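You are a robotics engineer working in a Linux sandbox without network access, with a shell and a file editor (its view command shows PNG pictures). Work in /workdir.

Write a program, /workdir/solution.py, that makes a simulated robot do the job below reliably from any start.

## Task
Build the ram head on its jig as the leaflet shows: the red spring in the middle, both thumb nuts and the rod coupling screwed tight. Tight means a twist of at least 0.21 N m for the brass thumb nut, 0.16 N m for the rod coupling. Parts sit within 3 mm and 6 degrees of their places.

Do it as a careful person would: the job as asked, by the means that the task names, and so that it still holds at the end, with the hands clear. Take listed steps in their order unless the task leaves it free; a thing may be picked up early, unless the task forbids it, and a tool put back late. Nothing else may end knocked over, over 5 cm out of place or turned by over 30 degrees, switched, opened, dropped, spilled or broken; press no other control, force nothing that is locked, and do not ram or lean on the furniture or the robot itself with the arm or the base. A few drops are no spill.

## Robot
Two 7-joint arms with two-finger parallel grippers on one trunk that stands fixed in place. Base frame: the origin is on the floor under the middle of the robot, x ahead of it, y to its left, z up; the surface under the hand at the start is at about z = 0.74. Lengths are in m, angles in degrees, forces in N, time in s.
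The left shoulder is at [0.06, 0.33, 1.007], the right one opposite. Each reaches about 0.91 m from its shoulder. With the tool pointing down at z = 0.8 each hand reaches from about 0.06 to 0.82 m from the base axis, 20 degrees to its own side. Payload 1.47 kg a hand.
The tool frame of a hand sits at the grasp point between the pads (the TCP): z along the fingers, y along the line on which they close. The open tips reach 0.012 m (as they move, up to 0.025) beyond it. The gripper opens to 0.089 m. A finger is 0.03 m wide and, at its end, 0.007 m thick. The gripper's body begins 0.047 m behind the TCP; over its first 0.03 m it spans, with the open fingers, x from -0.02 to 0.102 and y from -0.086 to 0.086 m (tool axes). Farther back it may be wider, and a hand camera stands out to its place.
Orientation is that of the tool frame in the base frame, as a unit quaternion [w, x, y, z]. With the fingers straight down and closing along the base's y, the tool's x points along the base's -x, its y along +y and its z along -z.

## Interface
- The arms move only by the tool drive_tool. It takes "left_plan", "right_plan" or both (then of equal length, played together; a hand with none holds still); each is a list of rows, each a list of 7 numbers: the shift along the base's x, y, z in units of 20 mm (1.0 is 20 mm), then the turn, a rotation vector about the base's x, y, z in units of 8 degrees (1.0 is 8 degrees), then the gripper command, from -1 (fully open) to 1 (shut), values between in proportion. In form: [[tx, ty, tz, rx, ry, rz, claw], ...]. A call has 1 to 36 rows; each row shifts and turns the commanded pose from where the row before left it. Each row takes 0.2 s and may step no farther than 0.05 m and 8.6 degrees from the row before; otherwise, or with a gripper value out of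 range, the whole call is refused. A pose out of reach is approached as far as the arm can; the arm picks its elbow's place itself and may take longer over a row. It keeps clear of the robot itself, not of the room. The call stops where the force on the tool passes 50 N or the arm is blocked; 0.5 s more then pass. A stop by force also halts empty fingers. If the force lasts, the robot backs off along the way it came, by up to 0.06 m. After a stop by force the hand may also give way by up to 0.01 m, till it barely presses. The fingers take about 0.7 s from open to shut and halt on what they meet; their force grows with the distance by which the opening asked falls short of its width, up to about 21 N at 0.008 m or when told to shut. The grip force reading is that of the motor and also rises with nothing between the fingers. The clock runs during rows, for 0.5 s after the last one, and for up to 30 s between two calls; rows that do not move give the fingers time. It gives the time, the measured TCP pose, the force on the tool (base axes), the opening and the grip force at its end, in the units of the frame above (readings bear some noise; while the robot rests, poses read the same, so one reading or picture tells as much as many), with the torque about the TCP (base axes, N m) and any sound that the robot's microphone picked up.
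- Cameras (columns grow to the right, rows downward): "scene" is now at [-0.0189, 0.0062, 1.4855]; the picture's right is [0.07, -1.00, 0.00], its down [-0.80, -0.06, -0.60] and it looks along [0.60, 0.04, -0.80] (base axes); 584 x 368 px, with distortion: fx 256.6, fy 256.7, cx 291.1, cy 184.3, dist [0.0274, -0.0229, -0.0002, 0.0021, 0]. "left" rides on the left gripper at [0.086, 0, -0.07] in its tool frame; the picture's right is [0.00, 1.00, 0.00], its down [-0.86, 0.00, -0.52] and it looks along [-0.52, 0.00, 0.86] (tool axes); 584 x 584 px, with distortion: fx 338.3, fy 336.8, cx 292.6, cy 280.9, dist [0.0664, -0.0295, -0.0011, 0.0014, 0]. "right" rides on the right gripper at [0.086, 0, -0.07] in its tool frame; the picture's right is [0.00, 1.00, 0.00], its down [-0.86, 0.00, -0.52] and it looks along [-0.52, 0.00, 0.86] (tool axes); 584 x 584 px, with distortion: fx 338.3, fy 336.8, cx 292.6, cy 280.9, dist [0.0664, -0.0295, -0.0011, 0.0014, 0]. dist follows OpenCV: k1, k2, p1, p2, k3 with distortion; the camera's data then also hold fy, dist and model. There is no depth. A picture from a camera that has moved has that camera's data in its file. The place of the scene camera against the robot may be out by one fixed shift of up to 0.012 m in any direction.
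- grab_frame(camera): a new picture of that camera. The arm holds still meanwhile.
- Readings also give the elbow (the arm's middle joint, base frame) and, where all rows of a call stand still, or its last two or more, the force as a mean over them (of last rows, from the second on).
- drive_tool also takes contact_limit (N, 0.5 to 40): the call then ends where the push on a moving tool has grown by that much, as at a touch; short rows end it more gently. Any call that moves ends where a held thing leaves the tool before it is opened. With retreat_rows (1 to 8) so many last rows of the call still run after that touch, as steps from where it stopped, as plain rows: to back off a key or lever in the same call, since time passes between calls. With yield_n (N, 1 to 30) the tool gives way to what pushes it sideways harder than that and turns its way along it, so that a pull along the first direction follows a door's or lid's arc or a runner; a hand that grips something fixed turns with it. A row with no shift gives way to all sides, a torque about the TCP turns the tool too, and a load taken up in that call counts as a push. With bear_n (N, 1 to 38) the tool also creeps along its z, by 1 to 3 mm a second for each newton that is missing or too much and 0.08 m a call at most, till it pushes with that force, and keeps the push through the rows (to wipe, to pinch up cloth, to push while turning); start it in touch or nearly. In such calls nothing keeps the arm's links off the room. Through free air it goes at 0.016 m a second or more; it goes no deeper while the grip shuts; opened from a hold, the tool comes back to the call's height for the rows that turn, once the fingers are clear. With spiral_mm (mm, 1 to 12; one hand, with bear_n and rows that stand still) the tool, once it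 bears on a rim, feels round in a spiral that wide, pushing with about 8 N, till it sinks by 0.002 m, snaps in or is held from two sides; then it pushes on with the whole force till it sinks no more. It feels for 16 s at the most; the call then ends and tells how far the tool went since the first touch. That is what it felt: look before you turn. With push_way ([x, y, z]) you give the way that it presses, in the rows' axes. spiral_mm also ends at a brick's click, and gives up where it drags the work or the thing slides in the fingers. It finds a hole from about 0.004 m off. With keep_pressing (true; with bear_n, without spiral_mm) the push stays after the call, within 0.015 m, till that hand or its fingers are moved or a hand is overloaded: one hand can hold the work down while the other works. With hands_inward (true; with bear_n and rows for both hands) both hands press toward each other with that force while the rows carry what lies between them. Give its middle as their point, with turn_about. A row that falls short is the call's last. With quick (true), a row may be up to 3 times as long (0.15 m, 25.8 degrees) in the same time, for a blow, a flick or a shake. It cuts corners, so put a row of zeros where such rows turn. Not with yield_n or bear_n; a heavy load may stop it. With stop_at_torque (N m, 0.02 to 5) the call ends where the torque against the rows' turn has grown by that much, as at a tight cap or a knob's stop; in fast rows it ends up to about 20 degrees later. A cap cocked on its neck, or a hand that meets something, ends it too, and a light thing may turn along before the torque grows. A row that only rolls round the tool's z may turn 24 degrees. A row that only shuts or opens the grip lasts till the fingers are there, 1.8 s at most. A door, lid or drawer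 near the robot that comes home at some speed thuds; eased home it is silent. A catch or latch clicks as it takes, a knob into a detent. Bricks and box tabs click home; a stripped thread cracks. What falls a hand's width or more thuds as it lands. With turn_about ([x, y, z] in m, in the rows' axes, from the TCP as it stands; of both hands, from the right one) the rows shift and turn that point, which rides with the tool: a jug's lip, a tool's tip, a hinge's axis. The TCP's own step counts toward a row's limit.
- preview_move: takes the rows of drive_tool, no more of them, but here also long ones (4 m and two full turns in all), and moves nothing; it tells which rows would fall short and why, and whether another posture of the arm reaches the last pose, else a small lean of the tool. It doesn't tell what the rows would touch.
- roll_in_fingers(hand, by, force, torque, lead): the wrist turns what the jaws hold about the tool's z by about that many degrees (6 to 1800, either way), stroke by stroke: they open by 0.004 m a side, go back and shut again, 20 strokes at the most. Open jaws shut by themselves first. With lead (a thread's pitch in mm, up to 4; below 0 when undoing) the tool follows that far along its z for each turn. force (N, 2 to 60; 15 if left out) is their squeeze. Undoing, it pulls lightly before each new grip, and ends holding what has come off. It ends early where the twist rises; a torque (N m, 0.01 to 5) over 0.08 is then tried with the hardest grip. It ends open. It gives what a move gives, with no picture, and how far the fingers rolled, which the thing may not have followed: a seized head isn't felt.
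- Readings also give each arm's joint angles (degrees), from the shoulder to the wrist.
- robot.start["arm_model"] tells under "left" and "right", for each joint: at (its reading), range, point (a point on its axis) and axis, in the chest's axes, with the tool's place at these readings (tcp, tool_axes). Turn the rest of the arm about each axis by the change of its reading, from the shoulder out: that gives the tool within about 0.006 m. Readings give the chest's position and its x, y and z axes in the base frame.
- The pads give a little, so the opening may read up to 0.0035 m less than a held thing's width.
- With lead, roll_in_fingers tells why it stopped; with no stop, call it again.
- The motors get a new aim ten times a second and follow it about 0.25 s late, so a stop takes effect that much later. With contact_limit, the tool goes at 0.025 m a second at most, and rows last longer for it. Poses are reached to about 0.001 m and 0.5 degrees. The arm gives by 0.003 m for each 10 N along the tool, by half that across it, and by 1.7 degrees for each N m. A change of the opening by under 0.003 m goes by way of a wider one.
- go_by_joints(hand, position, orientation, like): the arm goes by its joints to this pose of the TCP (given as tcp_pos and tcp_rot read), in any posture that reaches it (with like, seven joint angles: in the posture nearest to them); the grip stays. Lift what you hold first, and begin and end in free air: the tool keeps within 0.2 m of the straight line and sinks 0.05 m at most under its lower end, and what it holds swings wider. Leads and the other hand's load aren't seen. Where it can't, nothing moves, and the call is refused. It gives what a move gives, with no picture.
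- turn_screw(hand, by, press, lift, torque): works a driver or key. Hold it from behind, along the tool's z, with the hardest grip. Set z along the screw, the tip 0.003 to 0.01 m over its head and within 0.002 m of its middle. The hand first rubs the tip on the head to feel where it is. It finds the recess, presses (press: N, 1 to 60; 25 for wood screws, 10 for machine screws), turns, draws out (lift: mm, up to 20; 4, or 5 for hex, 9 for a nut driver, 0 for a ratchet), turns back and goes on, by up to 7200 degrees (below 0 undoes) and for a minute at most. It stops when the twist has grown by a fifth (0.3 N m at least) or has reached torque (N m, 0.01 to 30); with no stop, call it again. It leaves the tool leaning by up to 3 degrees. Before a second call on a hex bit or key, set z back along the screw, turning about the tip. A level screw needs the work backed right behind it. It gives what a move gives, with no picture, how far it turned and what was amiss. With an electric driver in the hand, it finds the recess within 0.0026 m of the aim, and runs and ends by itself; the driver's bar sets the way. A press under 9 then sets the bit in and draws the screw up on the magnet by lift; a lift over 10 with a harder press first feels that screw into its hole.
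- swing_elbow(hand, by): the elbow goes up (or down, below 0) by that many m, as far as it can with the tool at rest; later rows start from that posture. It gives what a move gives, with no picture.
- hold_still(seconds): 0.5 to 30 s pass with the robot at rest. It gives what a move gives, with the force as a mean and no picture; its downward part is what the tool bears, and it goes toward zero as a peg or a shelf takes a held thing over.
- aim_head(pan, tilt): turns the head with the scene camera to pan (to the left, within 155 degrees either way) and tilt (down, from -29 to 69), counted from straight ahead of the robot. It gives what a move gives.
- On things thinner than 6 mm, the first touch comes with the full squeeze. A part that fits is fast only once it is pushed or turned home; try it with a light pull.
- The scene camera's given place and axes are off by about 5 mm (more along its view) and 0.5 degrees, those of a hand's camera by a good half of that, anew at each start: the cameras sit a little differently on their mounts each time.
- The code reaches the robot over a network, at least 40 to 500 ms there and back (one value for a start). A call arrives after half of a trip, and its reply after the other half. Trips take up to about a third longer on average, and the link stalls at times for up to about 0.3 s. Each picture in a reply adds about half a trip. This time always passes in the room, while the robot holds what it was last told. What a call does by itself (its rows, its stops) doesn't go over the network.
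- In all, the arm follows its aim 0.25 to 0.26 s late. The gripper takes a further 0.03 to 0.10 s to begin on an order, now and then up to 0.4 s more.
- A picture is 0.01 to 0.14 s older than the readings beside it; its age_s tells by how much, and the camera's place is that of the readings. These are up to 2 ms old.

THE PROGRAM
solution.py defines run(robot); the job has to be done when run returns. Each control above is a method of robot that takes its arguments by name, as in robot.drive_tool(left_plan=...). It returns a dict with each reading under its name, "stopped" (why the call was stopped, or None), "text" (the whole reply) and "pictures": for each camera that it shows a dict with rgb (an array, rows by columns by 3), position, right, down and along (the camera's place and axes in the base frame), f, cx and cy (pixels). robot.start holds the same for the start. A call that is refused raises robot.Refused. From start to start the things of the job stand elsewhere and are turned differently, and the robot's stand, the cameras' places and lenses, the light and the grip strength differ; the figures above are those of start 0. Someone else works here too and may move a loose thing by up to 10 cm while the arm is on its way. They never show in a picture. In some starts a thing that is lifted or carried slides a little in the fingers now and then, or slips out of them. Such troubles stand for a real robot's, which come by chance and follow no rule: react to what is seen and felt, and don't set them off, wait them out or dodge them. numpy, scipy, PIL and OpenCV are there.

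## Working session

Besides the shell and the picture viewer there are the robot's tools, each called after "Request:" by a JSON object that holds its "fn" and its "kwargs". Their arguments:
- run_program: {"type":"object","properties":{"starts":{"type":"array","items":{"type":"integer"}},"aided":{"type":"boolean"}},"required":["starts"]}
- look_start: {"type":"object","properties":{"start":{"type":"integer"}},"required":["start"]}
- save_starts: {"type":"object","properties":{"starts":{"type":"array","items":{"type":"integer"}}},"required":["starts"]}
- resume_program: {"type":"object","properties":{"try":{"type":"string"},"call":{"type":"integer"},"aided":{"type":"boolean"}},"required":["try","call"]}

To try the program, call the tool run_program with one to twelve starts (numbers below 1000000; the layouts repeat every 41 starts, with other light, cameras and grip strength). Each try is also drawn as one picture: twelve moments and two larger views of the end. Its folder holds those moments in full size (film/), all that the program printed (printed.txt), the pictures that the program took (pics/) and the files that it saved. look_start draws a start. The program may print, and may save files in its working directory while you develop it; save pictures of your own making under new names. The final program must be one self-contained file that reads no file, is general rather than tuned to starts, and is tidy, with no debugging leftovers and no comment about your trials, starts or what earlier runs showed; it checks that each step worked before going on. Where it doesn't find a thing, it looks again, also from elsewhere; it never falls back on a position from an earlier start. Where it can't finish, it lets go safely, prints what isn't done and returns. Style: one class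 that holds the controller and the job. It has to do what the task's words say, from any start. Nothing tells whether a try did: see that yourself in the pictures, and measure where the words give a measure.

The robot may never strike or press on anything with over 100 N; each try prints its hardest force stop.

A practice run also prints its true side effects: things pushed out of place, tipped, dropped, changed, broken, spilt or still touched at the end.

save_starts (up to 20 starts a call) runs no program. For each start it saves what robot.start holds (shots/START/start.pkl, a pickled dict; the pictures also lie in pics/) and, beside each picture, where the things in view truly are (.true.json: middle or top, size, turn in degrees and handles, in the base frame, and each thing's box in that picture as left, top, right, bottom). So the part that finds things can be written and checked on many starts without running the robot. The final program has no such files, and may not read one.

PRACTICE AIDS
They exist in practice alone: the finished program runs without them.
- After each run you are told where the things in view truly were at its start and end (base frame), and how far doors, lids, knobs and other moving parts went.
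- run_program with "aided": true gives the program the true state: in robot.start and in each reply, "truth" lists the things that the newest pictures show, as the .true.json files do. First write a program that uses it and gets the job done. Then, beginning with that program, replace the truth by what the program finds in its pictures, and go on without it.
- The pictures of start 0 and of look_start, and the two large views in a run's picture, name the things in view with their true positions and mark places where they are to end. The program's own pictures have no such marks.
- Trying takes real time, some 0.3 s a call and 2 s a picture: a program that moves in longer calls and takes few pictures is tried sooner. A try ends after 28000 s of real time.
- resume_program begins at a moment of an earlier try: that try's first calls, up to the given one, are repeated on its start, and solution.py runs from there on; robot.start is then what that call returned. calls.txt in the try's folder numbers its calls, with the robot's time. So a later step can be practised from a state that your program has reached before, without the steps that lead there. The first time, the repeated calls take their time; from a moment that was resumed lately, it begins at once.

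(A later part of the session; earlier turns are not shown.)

View /tmp/m.png

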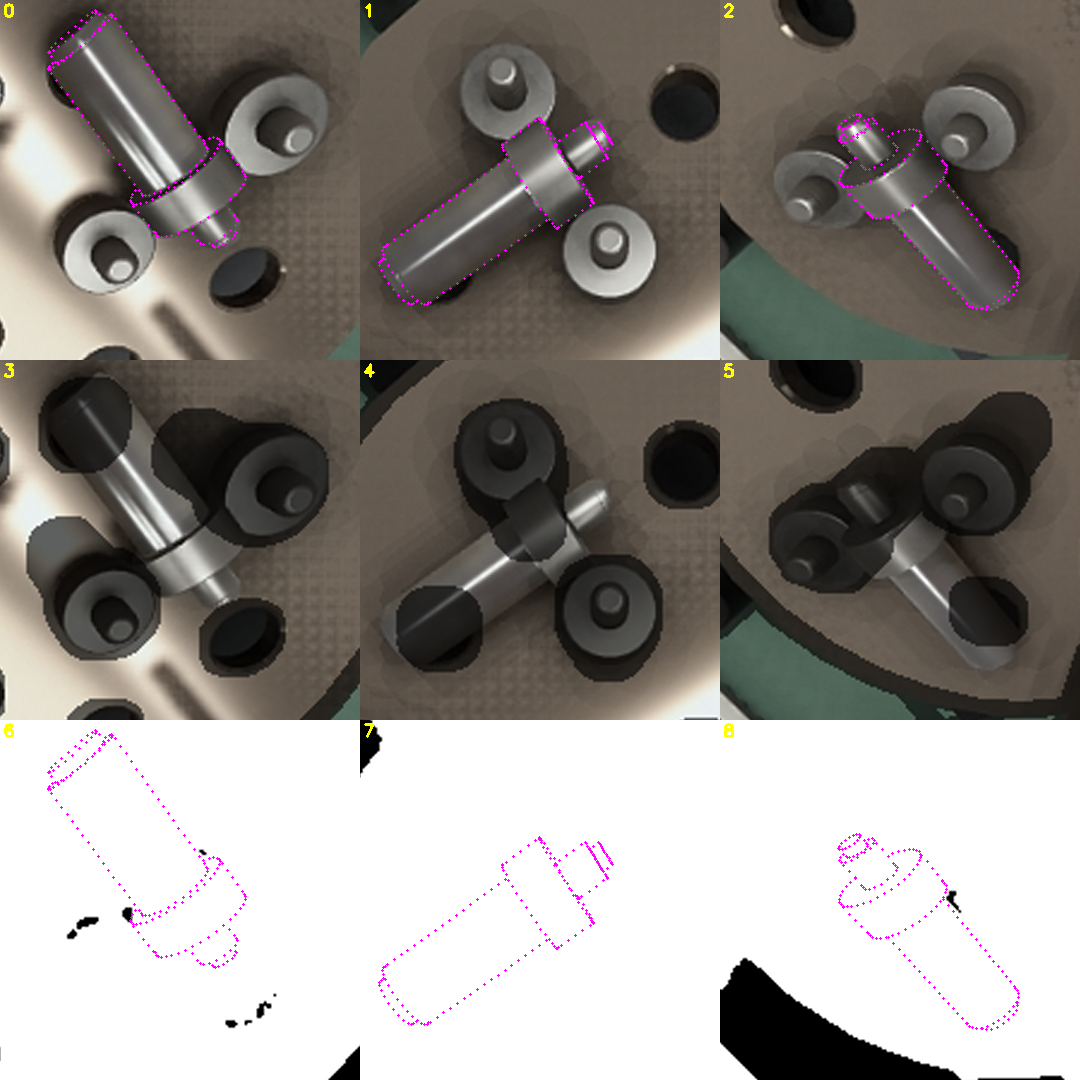

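```bash
cd /workdir/dev; wc -l *.py *.sh; cat p0_head.py
```

```text
     8 a1.py
    23 a2.py
    20 a3.py
    21 a4.py
    13 a5.py
    17 a6.py
    20 a7.py
    15 b1.py
    12 b2.py
    11 b3.py
    16 b4.py
    15 b5.py
    36 ba.py
    40 ba2.py
    46 base.py
     9 c1.py
    11 c2.py
    24 c3.py
    18 c4.py
  1515 clean.py
   155 dbg.py
   134 e1.py
   162 e2.py
    73 e3.py
   298 e4.py
    70 e5.py
    22 e6.py
    16 e7.py
     6 ed.py
    16 ex1.py
    34 ex2.py
    38 ex3.py
    32 ex4.py
    93 ex5.py
    31 ex6.py
    36 ex7.py
     1 jigs.py
    23 lay.py
    55 meas.py
    57 mech.py
    18 ov.py
   347 p0_head.py
   160 p1_motion.py
   503 p2_vision.py
   201 p3_plan.py
   357 p4_job.py
    45 prof.py
    43 rl.py
     8 t0.py
    14 t1.py
    23 t2.py
    16 tp.py
    39 tv.py
    18 util.py
    59 vis0.py
     5 build.sh
     2 dt.sh
     2 mon.sh
     3 sm.sh
  5105 total
"""Build the press ram head on its jig, step by step as the leaflet shows.

The hand cameras survey the bench and are calibrated on the jig. Each part is then looked at
closely, taken with a grip that clears its neighbours, felt into its seat and checked there.
"""

import itertools
from contextlib import suppress
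from functools import lru_cache, partial
from types import SimpleNamespace as Record

import cv2
import numpy as np
from numpy.linalg import inv, norm
from scipy import ndimage
from scipy.optimize import least_squares
from scipy.spatial.transform import Rotation

MM = 0.001
AHEAD, LEFT, UP = np.eye(3)

# The robot.
SIDE = {"right": -1, "left": 1}
SHOULDER = {hand: np.array([0.06, 0.33 * side, 1.007]) for hand, side in SIDE.items()}
UPPER_ARM, FOREARM, FOREARM_BEND = 0.2977, 0.351, np.radians(12.8)
WRIST_BACK, WRIST_OFFSET, REACH = 0.247, 0.076, 0.9
FULL_GAP = 89 * MM
DOWN = np.diag([-1.0, 1.0, -1.0])
TILTS = (0, 1, 2, 3, 4, 5, 7, 9, 12, 16, 20, 25, 30, 35, 45, 50, 55, -5, -10, -15, -20, -25, -30, -35)
PARKED_JOINTS, SHOULDER_WOUND = [0, -39, -18, 135, -11, 82, -102], 125

# Handling: the height from which a part is looked at, how much wider than a part the fingers
# open on the bench and on the jig, where the hands pass parts, and what such a stop costs.
HOVER = 65 * MM
PICK_PLAY, SEAT_PLAY = 14 * MM, 5 * MM
HANDOVER, STOP_COST, TIP_COST, WORST_COST = (0.46, 0.0), 2.5, 11.0, 14.0
PATIENCE = 36

# Where a hole is felt for, in mm along and across the fingers' pads and in degrees of turn.
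PROBES = [(0, 0, 0), (0, 0, 0), (1.8, 0, 0), (-1.8, 0, 0), (0, 1.5, 0), (0, -1.5, 0),
          (0, 0, 1.3), (0, 0, -1.3), (3.8, 0, 0), (-3.8, 0, 0)]

# Views of the bench (the camera's x and distance from the middle, and the tool's tilt), and close
# views of a place (the wrist's turn, the tool's tilt, and how far short of it the camera aims).
BENCH_VIEWS = [(0.55, 0.47, 12), (0.55, 0.28, 12), (0.55, 0.09, 12),
               (0.71, 0.09, 35), (0.71, 0.28, 35), (0.71, 0.47, 35)]
CLOSE_VIEWS = [(80, 0, 0.07), (0, 30, 0.02), (-80, 0, 0.07), (-130, 0, 0.06)]

# Fitting: by what share a shape may look too large or small, and the weight of a whole
# outline in one picture (per square pixel) against what was known before.
SIZE_DOUBT, EDGE_TRUST = 0.025, 80.0

# The scores at which a loose part counts as surely found, and as worth going for.
SURE, LIKELY = 0.6, 0.45

# The bench, and the part of it that is mapped (x and y limits).
BENCH_Z = 0.74
AREA = (0.15, 1.15, -0.8, 0.8)
RACK_TOP, FLANGE_TOP, CROCKERY_TOP = 32 * MM, 4.5 * MM, 0.13
LEAFLET_HALF, LEAFLET_SLOPE, LEAFLET_TOP = 0.31, 2.9, 0.28

# The jig; heights count from the bench.
GUIDE_TOP, GUIDE_RADIUS = 52 * MM, 76 * MM
HOLE_RING, HOLE_RADIUS = 41.5 * MM, 8.5 * MM
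STUD_TOP = 109.5 * MM
FOOT_HALF, FOOT_TOP = 88 * MM, 11 * MM
HOLES = [(0.0, 0.0)] + [(HOLE_RING * np.cos(a), HOLE_RING * np.sin(a))
                        for a in np.radians(np.arange(0, 360, 60))]
STUDS = [(0.0, -62 * MM), (0.0, 62 * MM)]
THREAD_PITCH_MM = 1.25


def shape(body, holes=(), face=0, grip=0, colour="grey", count=0, fallen=(90,), rock=0):
    """A turned part, in mm: stacked cylinders (radius, bottom, top) and holes (x, y, radius).

    The holes open in the top of cylinder `face`; the fingers hold cylinder `grip`. When it has
    fallen it rests at one of some slants; let go at the slant `rock`, it rocks onto its foot.
    """
    body = np.array(body, float) * MM
    return Record(body=body, holes=np.array(holes, float).reshape(-1, 3) * MM, face=body[face],
                  grip=body[grip], width=2 * body[grip, 0], middle=body[grip, 1:].mean() * UP,
                  height=body[:, 2].max(), radius=body[:, 0].max(), colour=colour, count=count,
                  fallen=fallen, rock=rock)


SHAPES = {
    "punch": shape([(6, 0, 2.8), (8, 2.8, 39), (10.8, 39, 49), (4.5, 49, 57), (2.8, 57, 59.5)],
                   face=2, grip=2, count=7, fallen=(85.6,)),
    "red spring": shape([(9.8, 0, 25)], [(0, 0, 5)], colour="red", count=1, rock=15),
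    "yellow spring": shape([(9.8, 0, 25)], [(0, 0, 5)], colour="yellow", count=6, rock=15),
    "sleeve": shape([(8.8, 0, 36)], [(0, 0, 4.7)], count=2, rock=5),
    "back plate": shape([(75.7, 0, 7), (13.8, 7, 29), (4, 29, 40.5)],
                        [(0, 62, 5), (0, -62, 5)], grip=1, count=1, fallen=()),
    "thumb nut": shape([(8.4, 0, 5), (13.4, 5, 16)], [(0, 0, 4.8)], face=1, grip=1,
                       colour="yellow", count=2, fallen=(90, 180), rock=15),
    "coupling": shape([(15.2, 0, 17.6), (7, 17.6, 27.6), (10.9, 27.6, 34)], face=2, count=1,
                      fallen=(90, 104, 180), rock=20),
    "guide": shape([(75.6, 42, 51.2)], [(x / MM, y / MM, 8.5) for x, y in HOLES]),
    "hole": shape([(8.5, 51.1, 51.2)]),
    "stud": shape([(4, 52, 109)]),
}
PARTS = [kind for kind, form in SHAPES.items() if form.count]

# The leaflet's steps. Heights of the part's foot, in mm: where it ends, where the hand takes
# it to, where it meets the hole or stud, and how low it must be before the fingers may open.
# Last comes the twist that is asked for.
STEPS = [
    ("punch", HOLES, 13, 22, 52, 32, None),
    ("red spring", HOLES[:1], 62, 62, 73, 67, None),
    ("yellow spring", HOLES[1:], 62, 62, 73, 67, None),
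    ("sleeve", STUDS, 52, 52, 109.5, 62, None),
    ("back plate", HOLES[:1], 88, 88, 109.5, 93, None),
    ("thumb nut", STUDS, 95, 95, 109.5, 104.5, 0.21),
    ("coupling", HOLES[:1], 117, 117, 129, 126, 0.16),
]


def unit(v):
    return v / norm(v, axis=-1, keepdims=True)


def frame(position=(0.0, 0.0, 0.0), rotation=np.eye(3)):
    pose = np.eye(4)
    pose[:3, :3], pose[:3, 3] = rotation, position
    return pose


def carry(pose, points):
    """Points given in a pose's axes, expressed in its parent's."""
    return np.asarray(points) @ pose[:3, :3].T + pose[:3, 3]


def turn(vector):
    return Rotation.from_rotvec(vector).as_matrix()


def spin(degrees):
    return frame(rotation=turn(np.radians(degrees) * UP))


TURNS = np.array([spin(angle) for angle in range(0, 360, 10)])


def raised(pose, height):
    return frame(height * UP) @ pose


def nudge(pose, twist, pivot):
    """Shift a pose by twist[:3] and turn it by twist[3:] about a pivot."""
    rotation = turn(twist[3:])
    return frame(pivot + twist[:3] + rotation @ (pose[:3, 3] - pivot), rotation @ pose[:3, :3])


def slide(direction):
    return np.r_[direction, 0.0, 0.0, 0.0]


def swivel(axis):
    return np.r_[0.0, 0.0, 0.0, axis]


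def attitude(yaw, tilt, roll=0.0):
    """Tool axes: fingers down, leant about their closing line (camera up), then yawed."""
    return Rotation.from_euler("ZYX", [yaw, tilt, roll], degrees=True).as_matrix() @ DOWN


def lean(pose):
    """Degrees by which a pose's z axis is off the vertical."""
    return np.degrees(np.arccos(np.clip(pose[2, 2], -1.0, 1.0)))


def lies(pose):
    return 30 < lean(pose) < 150


def stands(pose):
    return lean(pose) <= 30


def apart(a, b):
    """Level distance between two points."""
    return float(np.hypot(a[0] - b[0], a[1] - b[1]))


def disc(radius):
    return cv2.getStructuringElement(cv2.MORPH_ELLIPSE, (2 * radius + 1,) * 2)


def bearing(hand, point):
    """The direction of a point from a shoulder, in degrees."""
    return np.degrees(np.arctan2(point[1] - SHOULDER[hand][1], point[0] - SHOULDER[hand][0]))


def wrist_turn(hand, tools):
    """For tool poses: the degrees by which the camera is turned from facing outward."""
    heading = np.degrees(np.arctan2(-tools[:, 0, 1], tools[:, 1, 1]))
    return (heading - bearing(hand, tools[:, :3, 3].T)) % 360 - 180


def arm_reach(hand, tools):
    """For tool poses: the arm's reach to spare, and a cost for its posture (inf if it has none)."""
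    axis = tools[:, :3, 2]
    wrist = flange = tools[:, :3, 3] - WRIST_BACK * axis - SHOULDER[hand]
    for _ in range(3):
        span, outward = norm(wrist, axis=1), unit(wrist * [1, 1, 0])
        sag = np.arccos(np.clip((span ** 2 + FOREARM ** 2 - UPPER_ARM ** 2) / (2 * span * FOREARM), -1, 1))
        pitch = (np.arcsin(wrist[:, 2] / span) - sag - FOREARM_BEND)[:, None]
        forearm = np.cos(pitch) * outward + np.sin(pitch) * UP
        straight = (forearm * axis).sum(1)
        offset = unit(forearm - straight[:, None] * axis)
        wrist = flange - WRIST_OFFSET * offset
    able = ((span > 0.22) & (axis[:, 2] < -0.55) & (tools[:, 2, 0] > -0.73)
            & (abs(wrist_turn(hand, tools)) < 135) & (SIDE[hand] * flange[:, 1] > -0.5))
    bent_back = (straight > 0.96) | ((offset * outward).sum(1) < 0)
    strain = 3.0 * bent_back + 5.0 * np.maximum(-(offset * tools[:, :3, 0]).sum(1) - 0.7, 0)
    return UPPER_ARM + FOREARM - norm(wrist, axis=1), np.where(able, strain, np.inf)


def tip_depth(gap):
    """How far the fingertips reach beyond the TCP; their links swing on an arc."""
    return np.sqrt(0.055 ** 2 - (gap / 2 - 0.009) ** 2) - 0.030


def finger_boxes(gap):
    """Both fingers as boxes (low corner, high corner) in the tool's axes."""
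    sections = np.array([(15, 7.5, 0, 21), (16, 11, 19, 38), (18, 21, 36, 52), (18, 35, 50, 72)]) * MM
    return [np.sort([(-half, side * gap / 2, tip_depth(gap) - end),
                     (half, side * (gap / 2 + thick), tip_depth(gap) - start)], axis=0)
            for half, thick, start, end in sections for side in (1, -1)]


@lru_cache(maxsize=None)
def gripper_points(gap_mm):
    """Points all over the fingers, the gripper's body, its camera and the wrist."""
    boxes = [(box, 5 * MM) for box in finger_boxes(gap_mm * MM)]
    boxes += [(np.array(box) * MM, step * MM) for box, step in (
        ([(-24, -64, -80), (24, 64, -45)], 7), ([(-36, -58, -150), (36, 58, -80)], 9),
        ([(-60, -25, -160), (-36, 25, -102)], 9), ([(-45, -45, -210), (45, 45, -150)], 15),
        ([(70, -18, -92), (105, 18, -58)], 7), ([(36, -18, -125), (116, 18, -72)], 8),
        ([(-105, -105, -290), (105, 105, -210)], 25))]
    points = []
    for (low, high), step in boxes:
        axes = [np.linspace(a, b, int(np.ceil((b - a) / step)) + 1) for a, b in zip(low, high)]
        block = np.stack(np.meshgrid(*axes), -1).reshape(-1, 3)
        points.append(block[(np.isclose(block, low) | np.isclose(block, high)).any(1)])
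    return np.concatenate(points)


@lru_cache(maxsize=None)
def circle_points(x, y, radius, z, weight):
    """Rows of a point on a level circle, the circle's direction there, and a weight."""
    angle = np.linspace(0, 2 * np.pi, int(np.clip(radius / MM * 3.5, 16, 60)), endpoint=False)
    cos, sin, one = np.cos(angle), np.sin(angle), np.ones_like(angle)
    return np.array([x + radius * cos, y + radius * sin, z * one, -sin, cos, 0 * one, weight * one]).T


@lru_cache(maxsize=None)
def part_points(kind):
    """Points on the rims of a part, in its own axes."""
    angle = np.linspace(0, 2 * np.pi, 32, endpoint=False)
    return np.concatenate([np.c_[r * np.cos(angle), r * np.sin(angle), np.full(32, z)]
                           for r, bottom, top in SHAPES[kind].body for z in (bottom, top)])


def cylinders(parts):
    """The cylinders that some parts are made of, each as the points on its two rims."""
    return [rims for part in parts
            for rims in np.split(carry(part.pose, part_points(part.kind)), len(SHAPES[part.kind].body))]


def resting(kind, x, y, floor, slant=0.0, heading=0.0):
    """A part's pose with its grip band over a point and its lowest rim on a floor."""
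    rotation = Rotation.from_euler("ZY", [heading, slant], degrees=True).as_matrix()
    middle = rotation @ SHAPES[kind].middle
    lowest = (part_points(kind) @ rotation[2]).min()
    return frame([x - middle[0], y - middle[1], floor - lowest], rotation)


@lru_cache(maxsize=None)
def attitudes(kind):
    """Poses in which a part that was dropped may come to rest, as on a floor at the origin."""
    form = SHAPES[kind]
    steepest = max(form.fallen, default=36)
    slants = {0, *form.fallen, *range(0, int(steepest) + 20, 18 if form.fallen else 8)} - {90} | {*form.fallen}
    return [resting(kind, 0.0, 0.0, 0.0, slant, heading) for slant in sorted(slants) if slant <= 180
            for heading in np.linspace(0, 360, 1 + int(np.sin(np.radians(slant)) * max(form.height, 25 * MM) / (1.3 * MM)), False)]


def settled(kind, pose, floor):
    """The pose in which a part comes to rest when it is let go just over a floor."""
    slant = min((0, *SHAPES[kind].fallen), key=lambda option: abs(option - lean(pose)))
    heading = np.degrees(np.arctan2(-pose[0, 1], pose[1, 1]))
    return resting(kind, *carry(pose, SHAPES[kind].middle)[:2], floor, slant, heading)


def pad_places(kind, slant, yaw, tilts, places):
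    """Grips at some places on the pads (across and depth, in mm), with a yaw against the part.

    A good grip is upright, well inside the pads, long on the part and, at both of the tool's
    tilts, clear of the floor. A yaw of 90 degrees takes a lying part by its ends.
    """
    form = SHAPES[kind]
    width, middle, band = form.width, form.middle, np.arange(*form.grip[1:], 0.5 * MM)[:, None] * UP
    if yaw % 180:
        width, middle = form.height, form.height / 2 * UP
        band = middle + np.arange(-form.body[-1, 0], form.body[-1, 0], 0.5 * MM)[:, None] * AHEAD
    rotation = attitude(yaw, tilts[0]).T @ turn(np.radians(slant) * LEFT)
    tip, ups = tip_depth(width), np.array([attitude(0, tilt)[2] for tilt in tilts]).T
    ledge = max((top for radius, _, top in form.body if 2 * radius > form.width), default=0.0)
    toes = (np.array([(15 * MM, 0, tip), (-15 * MM, 0, tip)]) @ ups).min(0) - ledge
    found = []
    for across, depth in places:
        hold = frame([across * MM, 0, tip - depth * MM] - rotation @ middle, rotation)
        x, _, z = carry(hold, band).T
        length = 0.5 * ((abs(x) < 14 * MM) & (z < tip - MM)).sum()
        toe = (toes - (carry(hold, part_points(kind)) @ ups).min(0)).min() / MM
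        cost = (0.07 * np.abs(tilts).mean() + 0.06 * abs(across) + 0.04 * abs(depth + len(band) / 4 - 17)
                + 0.2 * max(min(len(band) / 2 - 3, 12) - length, 0) + 0.5 * max(3.9 - toe, 0) + (yaw % 180 > 0))
        if length >= 3 and toe >= 2:
            found.append(Record(cost=cost, hold=hold, width=width, play=PICK_PLAY))
    return sorted(found, key=lambda grip: grip.cost)


@lru_cache(maxsize=None)
def grips(kind, slant, goal):
    """The ways to take a part at one slant and to set it down at another, cheapest first."""
    coarse = list(itertools.product((0, 5, -5, 9, -9), (12, 8.5, 6.5, 5, 3.5, 2, 0, -2)))
    fine = list(itertools.product(range(-14, 15), range(-5, 9)))
    left_lying = 30 < min(slant, goal) and max(slant, goal) < 150
    found = []
    for yaw, tilt in itertools.product((0, 90, 180, 270) if left_lying else (0, 180), TILTS):
        tilts = tilt, tilt + (goal - slant) * np.cos(np.radians(yaw))
        if not min(TILTS) - 1.5 < tilts[1] < max(TILTS) + 1.5:
            continue
        if left_lying:
            roomy = pad_places(kind, slant, yaw, tilts, coarse if tilt % 5 == 0 else [])
            found += roomy + [Record(**{**vars(g), "cost": g.cost + 1.5, "play": PICK_PLAY / 2}) for g in roomy]
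        elif slant != goal:
            found += pad_places(kind, slant, yaw, tilts, fine)[:2]
        elif yaw == 0:
            found += pad_places(kind, slant, yaw, tilts, coarse)
    return sorted(found, key=lambda grip: grip.cost)


def fit_to_screw(kind, hold):
    """Whether a held part lies so nearly on the tool's axis that the wrist can screw it."""
    return lean(hold) > 174.5 and abs(carry(hold, SHAPES[kind].middle)[0]) < 2.5 * MM
```

```bash
cd /workdir/dev; cat p2_vision.py
```

```text
    # ------------------------------------------------------------------ pictures

    @staticmethod
    def camera_pose(picture):
        left, _, right = np.linalg.svd(np.array([picture[k] for k in ("right", "down", "along")]).T)
        return frame(picture["position"], left @ right)

    def look(self, hand):
        self.command("hold_still", seconds=0.5)
        return self.make_view(hand, self.robot.grab_frame(camera=hand)["pictures"][hand], self.gap(hand))

    def make_view(self, hand, picture, gap):
        """Prepare a hand camera's picture: its edges, and where it is not blocked."""
        view = Record(hand=hand, given=self.camera_pose(picture), gap=gap, masks={},
                      focal=np.array([picture["f"], picture.get("fy", picture["f"])]),
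                      centre=np.array([picture["cx"], picture["cy"]]),
                      dist=np.array(picture.get("dist", np.zeros(5)), float),
                      rgb=np.array(picture["rgb"], np.uint8))
        view.tool = view.given @ inv(self.camera_in_tool[hand])
        view.tensor, view.edges = self.edge_field(view.rgb)
        self.mount(view)
        return view

    def mount(self, view, solids=()):
        """Place a view by its camera's calibration, and note how far down each pixel's sight is clear.

        The gripper and known solids block it; a broad solid leaves clear what may lie on it.
        """
        def silhouette(points):
            return cv2.convexHull(self.project(view, points, clip=False).astype(np.int32))

        view.pose = view.given @ self.mount_error[view.hand]
        clear = np.ones(view.rgb.shape[:2], np.float32)
        fingers = [carry(view.tool, list(itertools.product(*box.T))) for box in finger_boxes(view.gap)]
        for points in sorted(solids, key=lambda solid: solid[:, 2].max()) + fingers:
            broad = np.ptp(points[:, 0]) > 0.1
            cv2.fillConvexPoly(clear, silhouette(points), broad * (view.pose[2, 3] - points[:, 2].max() + MM))
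            cv2.polylines(clear, [silhouette(points), silhouette(points[len(points) // 2:])], True, 0)
        clear[int(0.925 * len(clear)):] = 0
        view.clear = cv2.erode(clear, np.ones((7, 7)), borderValue=0)

    def show(self, view, image, points):
        """What an image of a view shows at some points in the base frame, and which are in sight."""
        pixels = self.project(view, points)
        return self.sample(image, pixels), self.sample(view.clear, pixels) > view.pose[2, 3] - points[..., 2]

    def in_sight(self, view, points):
        return self.show(view, view.clear, points)[1]

    @staticmethod
    def project(view, points, pose=None, clip=True):
        """Pixels of points in the base frame; points far outside the view go to (-1, -1)."""
        pose = (view.pose if pose is None else pose).astype(points.dtype)
        local = (points - pose[:3, 3]) @ pose[:3, :3]
        depth = np.maximum(local[..., 2], 5 * MM)
        x, y = local[..., 0] / depth, local[..., 1] / depth
        wide = x * x + y * y
        r2 = np.minimum(wide, 2.0)
        k1, k2, p1, p2, k3 = view.dist.tolist()
        radial = 1 + r2 * (k1 + r2 * (k2 + r2 * k3))
        pixels = np.stack([x * radial + 2 * p1 * x * y + p2 * (r2 + 2 * x * x),
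                           y * radial + p1 * (r2 + 2 * y * y) + 2 * p2 * x * y], -1)
        pixels *= view.focal
        pixels += view.centre
        if clip:
            pixels[wide >= 2.0] = -1.0
        return pixels

    @staticmethod
    def sample(image, pixels):
        """Image values at any array of pixel positions; zero outside."""
        flat = pixels.reshape(-1, 2)
        padded = np.zeros((len(flat) // 256 + 1, 256, 2), np.float32)
        padded.reshape(-1, 2)[:len(flat)] = flat
        values = cv2.remap(image, padded, None, cv2.INTER_LINEAR)
        values = values.reshape((-1,) + image.shape[2:])[:len(flat)]
        return values.reshape(pixels.shape[:-1] + image.shape[2:])

    @staticmethod
    def edge_field(rgb):
        """The colour gradient's tensor, and its direction (doubled angle) scaled to 1 on edges."""
        smooth = cv2.GaussianBlur(rgb.astype(np.float32), (0, 0), 0.8)
        gx, gy = (cv2.Scharr(smooth, cv2.CV_32F, *d, scale=1 / 32) for d in ((1, 0), (0, 1)))
        xx, yy, xy, brightness = (cv2.transform(image, np.full((1, 3), 1 / 3))
                                  for image in (gx * gx, gy * gy, gx * gy, smooth))
        peak = cv2.dilate(xx + yy, np.ones((3, 3))) + (1.3 + 0.012 * brightness) ** 2
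        return cv2.merge([xx, yy, xy]), cv2.merge([(xx - yy) / peak, 2 * xy / peak])

    @staticmethod
    def tones(view):
        """A picture as logarithms: of red over green, of green, and of blue over green."""
        logs = np.log(cv2.GaussianBlur(view.rgb.astype(np.float32), (0, 0), 1.0) + 6.0)
        return logs - logs[..., 1:2] * np.float32([1, 0, 1])

    def learn_mat(self, views):
        """Take the commonest hue that each camera sees on the bench as the mat's."""
        for hand in SIDE:
            tones = np.concatenate([self.tones(v)[v.clear > 0][::7] for v in views if v.hand == hand])
            counts, *bins = np.histogram2d(*tones[:, ::2].T, bins=100, range=[(-1.25, 1.25)] * 2)
            best = np.unravel_index(ndimage.gaussian_filter(counts, 1.5).argmax(), counts.shape)
            hue = [b[i] + 0.0125 for b, i in zip(bins, best)]
            self.mat[hand] = np.median(tones[norm(tones[:, ::2] - hue, axis=1) < 0.06], axis=0)

    def colour_mask(self, view, colour):
        """Where a view shows a colour, judged against the mat so that a colour cast drops out."""
        if not view.masks:
            red, light, blue = np.moveaxis(self.tones(view) - self.mat[view.hand], -1, 0)
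            glare = view.rgb[..., :2].min(2) > 235
            view.masks = {
                "mat": (abs(red) < 0.11) & (abs(blue) < 0.1) & (light > -1.1),
                "yellow": (red > 0.14) & (blue < -0.12) & (red < 0.62 - 0.4 * blue) | glare,
                "red": (red > 0.62 - 0.4 * blue) & (red > 0.65),
                "grey": (red > 0.09) & (red < 0.62) & (blue > -0.08) & (blue < 0.45) | glare}
        return view.masks[colour].view(np.uint8)

    def colour_votes(self, views, points, colour):
        """For each point: how many views show a colour there, and how many see it at all."""
        shown, seen = np.zeros((2,) + points.shape[:-1], np.float32)
        for view in views:
            mask, visible = self.show(view, self.colour_mask(view, colour), points)
            shown += mask * visible
            seen += visible
        return shown, seen

    def nearest_views(self, views, point, count):
        """The views that show a point, those that show it largest first."""
        showing = [v for v in views if self.in_sight(v, point[None])[0]]
        return sorted(showing, key=lambda v: norm(v.pose[:3, 3] - point))[:count]

    # ------------------------------------------------------------------ fitting shapes

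    @staticmethod
    def hidden(form, points, eye):
        """Which points a shape hides from an eye, all in the shape's axes."""
        ray = eye - points
        rise = np.where(abs(ray[:, 2]) < 1e-9, 1e-9, ray[:, 2])
        nearest = -(points[:, :2] * ray[:, :2]).sum(1) / ((ray[:, :2] ** 2).sum(1) + 1e-12)
        covered = np.zeros(len(points), bool)
        for radius, bottom, top in form.body:
            ends = (np.array([[min(bottom + 0.2 * MM, top - 0.2 * MM)], [top - 0.2 * MM]])
                    - points[:, 2]) / rise
            start, end = np.maximum(ends.min(0), 0.0), np.minimum(ends.max(0), 1.0)
            closest = points[:, :2] + np.clip(nearest, start, end)[:, None] * ray[:, :2]
            covered |= (start < end) & (np.hypot(*closest.T) < radius - 0.2 * MM)
        return covered

    def outline(self, kind, pose, view, floor=0.0, coloured=False):
        """The edges that a shape shows above a floor: points in its axes, image normals, weights.

        If its colour is to count, also points just inside its silhouette and as many outside it.
        """
        form = SHAPES[kind]
        eye = carry(inv(pose), view.pose[:3, 3])
        circles = [(0.0, 0.0, r, z, 1.0 if (z == form.face[2] if eye[2] > 0 else z == bottom) else 0.4)
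                   for r, bottom, top in form.body for z in (bottom, top)]
        circles += [(x, y, r, form.face[2] if eye[2] > 0 else 0.0, 1.0) for x, y, r in form.holes]
        pieces = [circle_points(*circle) for circle in circles]
        off_axis = np.hypot(*eye[:2])
        for (r, bottom, top), side in itertools.product(form.body, (1, -1)):
            angle = np.arctan2(eye[1], eye[0]) + side * np.arccos(min(r / off_axis, 1.0))
            flank = [r * np.cos(angle), r * np.sin(angle), 0, 0, 0, 1, 0.7 * off_axis / norm(eye)]
            pieces.append(flank + np.arange(bottom + MM, top - 0.5 * MM, 2 * MM)[:, None] * np.eye(7)[2])
        table = np.concatenate(pieces)
        table = table[~self.hidden(form, table[:, :3], eye) & (carry(pose, table[:, :3])[:, 2] > floor)]
        points, tangents, weights = table[:, :3], table[:, 3:6], table[:, 6]
        ahead, here = self.project(view, carry(pose, [points + 0.1 * MM * tangents, points]))
        line = Record(points=points, normals=unit((ahead - here)[:, ::-1] * [1, -1] + 1e-12),
                      weights=weights / (weights.sum() + 1e-9), colour=coloured and form.colour)
        if coloured:
            aside = 3.2 * MM * unit(np.cross(tangents[::2], points[::2] - eye))
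            pairs = np.array([points[::2] + aside, points[::2] - aside])
            inside = self.hidden(form, 2 * pairs.reshape(-1, 3) - eye, eye).reshape(2, -1)
            line.patches = np.r_[pairs[inside & ~inside[::-1]], pairs[~inside & inside[::-1]]]
        return line

    def share_in_sight(self, kind, pose, view, floor=0.0):
        line = self.outline(kind, pose, view, floor)
        return self.in_sight(view, carry(pose, line.points)) @ line.weights

    def agreement(self, view, line, poses):
        """How well an outline lies on the picture's edges at each of some poses; about 1 is best.

        Steel flanks mirror the mat and show hardly any edge, so a loose part's colour counts too.
        """
        def shown(image, points):
            points = points @ np.swapaxes(poses[:, :3, :3], 1, 2) + poses[:, None, :3, 3]
            return self.show(view, image, points.astype(np.float32))

        nx, ny = line.normals.T
        edges, visible = shown(view.edges, line.points)
        along = edges[..., 0] * (nx * nx - ny * ny) + edges[..., 1] * (2 * nx * ny)
        score = (along * visible) @ line.weights / np.maximum(visible @ line.weights, 0.5)
        if line.colour:
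            mask, visible = (np.split(a, 2, axis=1) for a in shown(self.colour_mask(view, line.colour), line.patches))
            inside, outside = ((m * v).sum(1) / np.maximum(v.sum(1), 0.5 * v.shape[1]) for m, v in zip(mask, visible))
            score += 0.4 * (inside - outside)
        return score

    def edge_points(self, view, line, pose, reach):
        """The picture's nearest edge along each normal of an outline, with a weight for it."""
        pixels = self.project(view, carry(pose, line.points))
        offsets = np.linspace(-reach, reach, int(8 * reach) + 1)
        tensor = self.sample(view.tensor, pixels[:, None] + line.normals[:, None] * offsets[:, None])
        nx, ny = line.normals.T[..., None]
        energy = tensor[..., 0] * nx * nx + tensor[..., 1] * ny * ny + 2 * tensor[..., 2] * nx * ny
        strength = ndimage.gaussian_filter1d(np.sqrt(np.maximum(energy, 0.0)), 2.0, axis=1)
        peaks = (strength[:, 1:-1] >= strength[:, :-2]) & (strength[:, 1:-1] > strength[:, 2:])
        merit = peaks * strength[:, 1:-1] * np.exp(-0.5 * (offsets[1:-1] / (0.6 * reach)) ** 2)
        best = merit.argmax(1) + 1
        before, top, after = (strength[np.arange(len(best)), best + i] for i in (-1, 0, 1))
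        fraction = np.clip(0.5 * (after - before) / np.maximum(2 * top - before - after, 1e-6), -1, 1)
        offset = offsets[best] + fraction * (offsets[1] - offsets[0])
        weight = line.weights * self.in_sight(view, carry(pose, line.points))
        weight *= (top / (top + 3.0)) ** 2 * (merit.max(1) > 0) / (weight.sum() + 1e-9)
        return pixels + line.normals * offset[:, None], weight

    def fit(self, kind, pose, views, freedoms, floor=0.0, coloured=False):
        """Lay a shape on the edges in some views; returns its pose and the agreement.

        Each freedom is (twist, range, step): the range is searched in such steps, and it
        also tells how far the given pose is trusted. Turns are about the grip band.
        """
        middle = SHAPES[kind].middle
        pivot = carry(pose, middle)
        basis = np.array([twist for twist, _, _ in freedoms])
        ranges = np.array([span for _, span, _ in freedoms])
        views = [v for v in views if self.share_in_sight(kind, pose, v, floor) > 0.4]
        if not views:
            return pose, 0.0

        def lines_at(amounts):
            return [self.outline(kind, nudge(pose, amounts @ basis, pivot), v, floor, coloured) for v in views]

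        def scores(amounts, lines):
            twists = amounts @ basis
            poses = np.tile(np.eye(4), (len(twists), 1, 1))
            rotations = turn(twists[:, 3:])
            poses[:, :3, :3] = rotations @ pose[:3, :3]
            poses[:, :3, 3] = pivot + twists[:, :3] + rotations @ (pose[:3, 3] - pivot)
            return np.mean([self.agreement(v, line, poses) for v, line in zip(views, lines)], 0)

        grid = np.array(list(itertools.product(*[
            np.arange(-int(span / step), int(span / step) + 1) * step for _, span, step in freedoms])))
        merit = scores(grid, lines_at(0 * ranges)) - 0.02 * norm(grid / ranges, axis=1)
        spread = np.r_[ranges / 2, SIZE_DOUBT]
        state = np.r_[grid[merit.argmax()], 0.0] / spread

        def placed(trial):
            """The shape's pose, with its size changed by the last of the amounts."""
            *amounts, swell = trial * spread
            sizing = frame(-swell * middle, (1 + swell) * np.eye(3))
            return nudge(pose, amounts @ basis, pivot) @ sizing

        for reach in (3.0, 2.0, 1.5):
            lines = lines_at((state * spread)[:-1])
            found = [self.edge_points(v, line, placed(state), reach) for v, line in zip(views, lines)]
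            misfit, *moved = (np.concatenate([
                ((self.project(v, carry(placed(trial), line.points)) - pixels) * line.normals).sum(1)
                for v, line, (pixels, _) in zip(views, lines, found)])
                for trial in [state, *(state + 0.01 * np.eye(len(state)))])
            slopes, step = (moved - misfit) / 0.01, 0 * state
            trust = EDGE_TRUST * np.concatenate([weight for _, weight in found])
            for _ in range(6):
                pull = slopes * trust / (1 + ((misfit + step @ slopes) / 0.6) ** 2)
                step = -np.linalg.solve(pull @ slopes.T + np.eye(len(state)), pull @ misfit + state)
            state = state + step
        amounts = (state * spread)[:-1]
        score = np.mean([self.agreement(v, line, placed(state)[None])[0]
                         for v, line in zip(views, lines_at(amounts))])
        if score < merit.max() - 0.03:
            amounts, score = grid[merit.argmax()], merit.max()
        return nudge(pose, amounts @ basis, pivot), float(score)

    @staticmethod
    def level_freedoms(span, step=MM):
        return [(slide(AHEAD), span, step), (slide(LEFT), span, step)]

    def fit_resting(self, kind, pose, views, span):
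        """Fit a part that rests on something, at the height that it has."""
        freedoms = self.level_freedoms(span)
        if kind == "back plate" or lies(pose):
            freedoms.append((swivel(UP), 0.2 if lies(pose) else 0.12, 0.04))
        return self.fit(kind, pose, views, freedoms, coloured=True)

    def colour_share(self, kind, pose, views):
        """The share of a shape's face (its side, if it lies) that shows the shape's colour."""
        form = SHAPES[kind]
        if lies(pose):
            points = np.linspace(2 * MM, form.face[2] - 2 * MM, 16)[:, None] * UP
        else:
            angle = np.linspace(0, 2 * np.pi, 16, endpoint=False)
            points = np.c_[0.77 * form.face[0] * np.c_[np.cos(angle), np.sin(angle)],
                           np.full(16, form.face[2 if lean(pose) < 45 else 1])]
        shown, seen = self.colour_votes(views, carry(pose, points), form.colour)
        return shown.sum() / max(seen.sum(), 1.0)

    # ------------------------------------------------------------------ the jig and the cameras

    @staticmethod
    def grid(step, z):
        x, y = np.meshgrid(np.arange(*AREA[:2], step), np.arange(*AREA[2:], step), indexing="ij")
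        return np.dstack([x, y, np.full_like(x, z)]).astype(np.float32)

    def ring_map(self, views, z, radii, step):
        """How well the views show level rings with these radii round each point at height z."""
        points = self.grid(step, z)
        total, count = np.zeros((2,) + points.shape[:2], np.float32)
        half = int(max(radii) / step) + 2
        dx, dy = np.mgrid[-half:half + 1, -half:half + 1].astype(np.float32) * step
        ring = sum(np.maximum(1 - abs(np.hypot(dx, dy) - r) / step, 0) for r in radii)
        ring, twice = ring / ring.sum(), 2 * np.arctan2(dx, dy)
        for view in views:
            near = [np.flatnonzero(abs(axis - centre) < 1.1 * (view.pose[2, 3] - z)) for axis, centre
                    in ((points[:, 0, 0], view.pose[0, 3]), (points[0, :, 1], view.pose[1, 3]))]
            window = np.s_[near[0][0]:near[0][-1] + 1, near[1][0]:near[1][-1] + 1]
            rgb, visible = self.show(view, view.rgb, points[window])
            edges, free = self.edge_field(rgb)[1], visible.astype(np.float32)
            along, across, seen = (
                cv2.filter2D(image * free, -1, kernel, borderType=cv2.BORDER_CONSTANT) for image, kernel
                in ((edges[..., 0], ring * np.cos(twice)), (edges[..., 1], ring * np.sin(twice)), (1, ring)))
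            total[window] += (along + across) * (seen > 0.6)
            count[window] += seen * (seen > 0.6)
        return points, total / (count + 0.1)

    def find_jig(self, views):
        """The rough pose of the jig, from the view that shows its seven holes best."""
        best, pose, step = 0.35, None, 2 * MM
        for view in views:
            points, rings = self.ring_map([view], BENCH_Z + GUIDE_TOP, [HOLE_RADIUS], step)
            rings = cv2.dilate(rings, disc(1))
            for yaw in np.arange(-30, 30, 4):
                shifts = np.rint(np.array(HOLES) @ spin(yaw)[:2, :2].T / step).astype(int)
                score = np.mean([np.roll(rings, -shift, (0, 1)) for shift in shifts], 0)
                if score.max() > best:
                    best = score.max()
                    pose = frame([*points.reshape(-1, 3)[score.argmax(), :2], BENCH_Z]) @ spin(yaw)
        return pose

    def sight(self, kind, pose, view):
        """The pixel at which a view shows the middle of a shape's face, if it shows it well."""
        if self.share_in_sight(kind, pose, view) < 0.9:
            return None
        pose, score = self.fit(kind, pose, [view], self.level_freedoms(3 * MM))
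        return self.project(view, carry(pose, [SHAPES[kind].face[2] * UP]))[0] if score > 0.4 else None

    def calibrate(self, views, parts=()):
        """Solve for the jig's pose and both cameras' mounting errors.

        The jig's holes have known places on it; standing parts tie the views together.
        """
        sights = []
        for view in views:
            guide, score = self.fit("guide", self.jig, [view], self.level_freedoms(14 * MM)
                                    + [(swivel(UP), 0.06, 0.03)])
            marks = [("hole", guide @ frame([x, y, 0.0]) if score > 0.3 else None) for x, y in HOLES]
            marks += [(part.kind, part.pose) for part in parts]
            seen = {i: self.sight(kind, pose, view) for i, (kind, pose) in enumerate(marks)
                    if pose is not None and norm(pose[:3, 3] - view.pose[:3, 3]) < 0.45}
            seen = {i: pixel for i, pixel in seen.items() if pixel is not None}
            if seen:
                sights.append((view, list(seen), np.array(list(seen.values()))))
        if any(sum(view.hand == hand and min(marks) < len(HOLES) for view, marks, _ in sights) < 3
               for hand in SIDE):
            raise RuntimeError("the jig is seen too badly to calibrate the cameras")
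        first = frame([*self.jig[:2, 3], BENCH_Z], self.jig[:3, :3])
        holes = np.c_[HOLES, np.full(len(HOLES), SHAPES["hole"].height)]
        faces = np.array([[*part.pose[:2, 3], BENCH_Z + SHAPES[part.kind].face[2]] for part in parts])
        spread = np.r_[0.05, 0.05, 0.3 * MM, 0.2, ([4 * MM] * 3 + [0.006] * 3) * 2,
                       [0.05, 0.05, 0.3 * MM] * len(parts)]

        def unpack(trial):
            v = trial * spread
            errors = {hand: frame(e[:3], turn(e[3:])) for hand, e in zip(SIDE, v[4:16].reshape(2, 6))}
            jig = nudge(first, np.r_[v[:3], v[3] * UP], first[:3, 3])
            return jig, errors, np.r_[carry(jig, holes), faces.reshape(-1, 3) + v[16:].reshape(-1, 3)]

        def misfit(trial):
            _, errors, points = unpack(trial)
            return np.concatenate([0.4 * trial] + [
                (self.project(view, points[marks], view.given @ errors[view.hand]) - pixels).ravel()
                for view, marks, pixels in sights])

        solved = least_squares(misfit, np.zeros(len(spread)), loss="soft_l1", f_scale=0.6, max_nfev=40)
        self.jig, self.mount_error, _ = unpack(solved.x)
        for view in views:
            self.mount(view)

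        def studs_seen(jig):
            poses = [jig @ frame([x, y, 0.0]) for x, y in STUDS]
            return sum(self.agreement(v, self.outline("stud", pose, v), pose[None])[0]
                       for pose in poses for v in views)

        self.jig = max((self.jig @ spin(angle) for angle in (0, 60, -60)), key=studs_seen)
        self.bench = self.jig[2, 3]

    # ------------------------------------------------------------------ finding the parts

    def plate_turn(self, pose, views):
        """The back plate's pose, turned so that its two holes lie where the views show them."""
        def score(candidate):
            return sum(self.agreement(v, self.outline("back plate", candidate, v), candidate[None])[0]
                       for v in views)

        return max((pose @ spin(angle) for angle in np.arange(0, 180, 1.5)), key=score)

    def settle(self, kind, pose, views, may_lean):
        """A candidate part fitted to some views; it may prove to be propped up on something.

        Its score lets each view be out by a millimetre or so.
        """
        pose, score = self.fit_resting(kind, pose, views, 3 * MM)
        freedoms = self.level_freedoms(3 * MM, 1.5 * MM) + [(slide(UP), 6 * MM, 2 * MM)]
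        freedoms += [(swivel(axis), 0.2, 0.1) for axis in pose[:3, :2].T if may_lean]
        propped, better = self.fit(kind, pose, views, freedoms, coloured=True)
        before, after = (carry(option, part_points(kind))[:, 2] for option in (pose, propped))
        if len(views) > 1 and better > score + 0.05 and abs(after - before).max() > 2.5 * MM:
            pose = raised(propped, max(self.bench - after.min(), 0.0))
        shifted = np.array([frame([x, y, 0.0]) @ pose for x, y in itertools.product(np.arange(-2, 3) * 0.7 * MM, repeat=2)])
        score = np.mean([self.agreement(v, self.outline(kind, pose, v, coloured=True), shifted).max() for v in views])
        return Record(kind=kind, pose=pose, score=score * (self.colour_share(kind, pose, views) > 0.5))

    def find_standing(self, kind, views):
        """Candidates for parts of a kind that stand on the bench, by the rings on their tops."""
        form = SHAPES[kind]
        radius, _, top = form.face
        radii = [radius] + [r for _, y, r in form.holes if y == 0]
        points, score = self.ring_map(views, self.bench + top + MM, radii, max(1.25 * MM, radius / 30))
        peaks = np.argwhere((score > 0.2) & (score == cv2.dilate(score, disc(4))))
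        found = []
        for i, j in sorted(peaks, key=lambda p: -score[tuple(p)])[:50]:
            pose = frame([*points[i, j, :2], self.bench])
            near = self.nearest_views(views, points[i, j], 4)
            if (apart(points[i, j], self.jig[:3, 3]) < GUIDE_RADIUS or not self.on_mat[self.cells(points[i, j])]
                    or self.colour_share(kind, pose, near) < 0.55):
                continue
            if kind == "back plate":
                pose = self.plate_turn(self.fit_resting(kind, pose, near, 4 * MM)[0], near[:3])
            found.append(self.settle(kind, pose, near, False))
            if len(found) >= self.missing(kind) + 4:
                break
        return found

    def find_anyhow(self, kind, place, radius, views):
        """Candidates for a part near a place: in any attitude, resting on whatever is there."""
        form, terrain = SHAPES[kind], self.terrain()
        points = self.grid(2 * MM, 0.0)
        points[..., 2] = terrain[::2, ::2] + form.grip[1:].mean().clip(max=10 * MM)
        shown, seen = self.colour_votes(views, points, form.colour)
        likely = cv2.dilate(cv2.erode((shown > 0.4 * seen).view(np.uint8), disc(1)), disc(7)) > 0
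        spots = points[likely & (norm(points[..., :2] - place[:2], axis=2) < radius)]
        tiles = ((spots[:, :2] - place[:2]) // 0.04) @ [1, 100]
        blurred = [Record(**{**vars(v), "edges": 1.6 * cv2.GaussianBlur(v.edges, (0, 0), 1.4)}) for v in views]
        found = []
        for tile in (spots[tiles == index] for index in np.unique(tiles)):
            near = self.nearest_views(blurred, tile.mean(0), 3)
            for pose in attitudes(kind) if near else ():
                rims = carry(pose, part_points(kind)[::2])
                rims = rims[rims[:, 2] < form.width] + tile[:, None] * [1, 1, 0]
                poses = np.tile(pose, (len(tile), 1, 1))
                poses[:, :3, 3] += np.c_[tile[:, :2], (terrain[self.cells(rims)] - rims[..., 2]).max(1)]
                typical = frame(poses[:, :3, 3].mean(0), pose[:3, :3])
                scores = np.mean([self.agreement(v, self.outline(kind, typical, v, coloured=True), poses) for v in near], 0)
                found.append((scores.max() + 0.04 * (round(lean(pose)) in np.round([0, *form.fallen])), poses[scores.argmax()]))
        distinct = []
        for _, pose in sorted(found, key=lambda f: -f[0]):
            ends = carry(pose, [0 * UP, form.height * UP])
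            if len(distinct) < 10 and all(abs(ends - other).max() > 6 * MM for other, _ in distinct):
                distinct.append((ends, pose))
        return [self.settle(kind, pose, views, True) for _, pose in distinct]

    def hiding_places(self, views):
        """Where lost parts may be, as points and radii: odd patches on the mat, then the tops of things."""
        points = self.grid(2 * MM, self.bench + 9 * MM)
        shown, seen = self.colour_votes(views, points, "mat")
        odd = (shown < 0.45 * seen) & (self.on_mat & (self.terrain() < self.bench + MM))[::2, ::2]
        odd = cv2.morphologyEx(odd.view(np.uint8), cv2.MORPH_OPEN, disc(2))
        labels, count = ndimage.label(cv2.dilate(odd, disc(3)))
        patches = sorted((points[(labels == i + 1) & (odd > 0)] for i in range(count)), key=len, reverse=True)
        places = [(patch.mean(0), 15 * MM + 1.2 * MM * np.sqrt(len(patch))) for patch in patches[:6]]
        places.append((self.jig[:3, 3] + GUIDE_TOP * UP, 0.12))
        places += [(part.pose[:3, 3], 0.1) for part in self.loose if part.kind == "back plate"]
        rack = points[(self.on_mat & (self.relief > self.bench + MM))[::2, ::2]]
        return places + [(np.median(rack, 0), 0.13)] * (len(rack) > 0)

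    def missing(self, kind):
        return SHAPES[kind].count - sum(part.kind == kind for part in self.loose + self.fitted)

    def accept(self, candidates, least):
        """Add the best candidates to the loose parts, as many as are missing and as have room."""
        for part in sorted(candidates, key=lambda c: -c.score):
            doubt = 0.15 * any(apart(part.pose[:3, 3], ghost) < 0.03 for ghost in self.ghosts)
            if part.score > least + doubt and self.missing(part.kind) > 0:
                core = carry(part.pose, np.outer([0.25, 0.5, 0.75], SHAPES[part.kind].height * UP))
                taken = self.stamp(np.zeros_like(self.relief), cylinders(self.loose + self.fitted))
                if np.median(taken[self.cells(core)] - core[:, 2]) < 0:
                    self.loose.append(part)

    def set_aside(self, views, without=None):
        """Mask what is known out of some views, so that it is not taken for something else."""
        solids = self.solids(without)
        for view in views:
            self.mount(view, solids)
        return views
```

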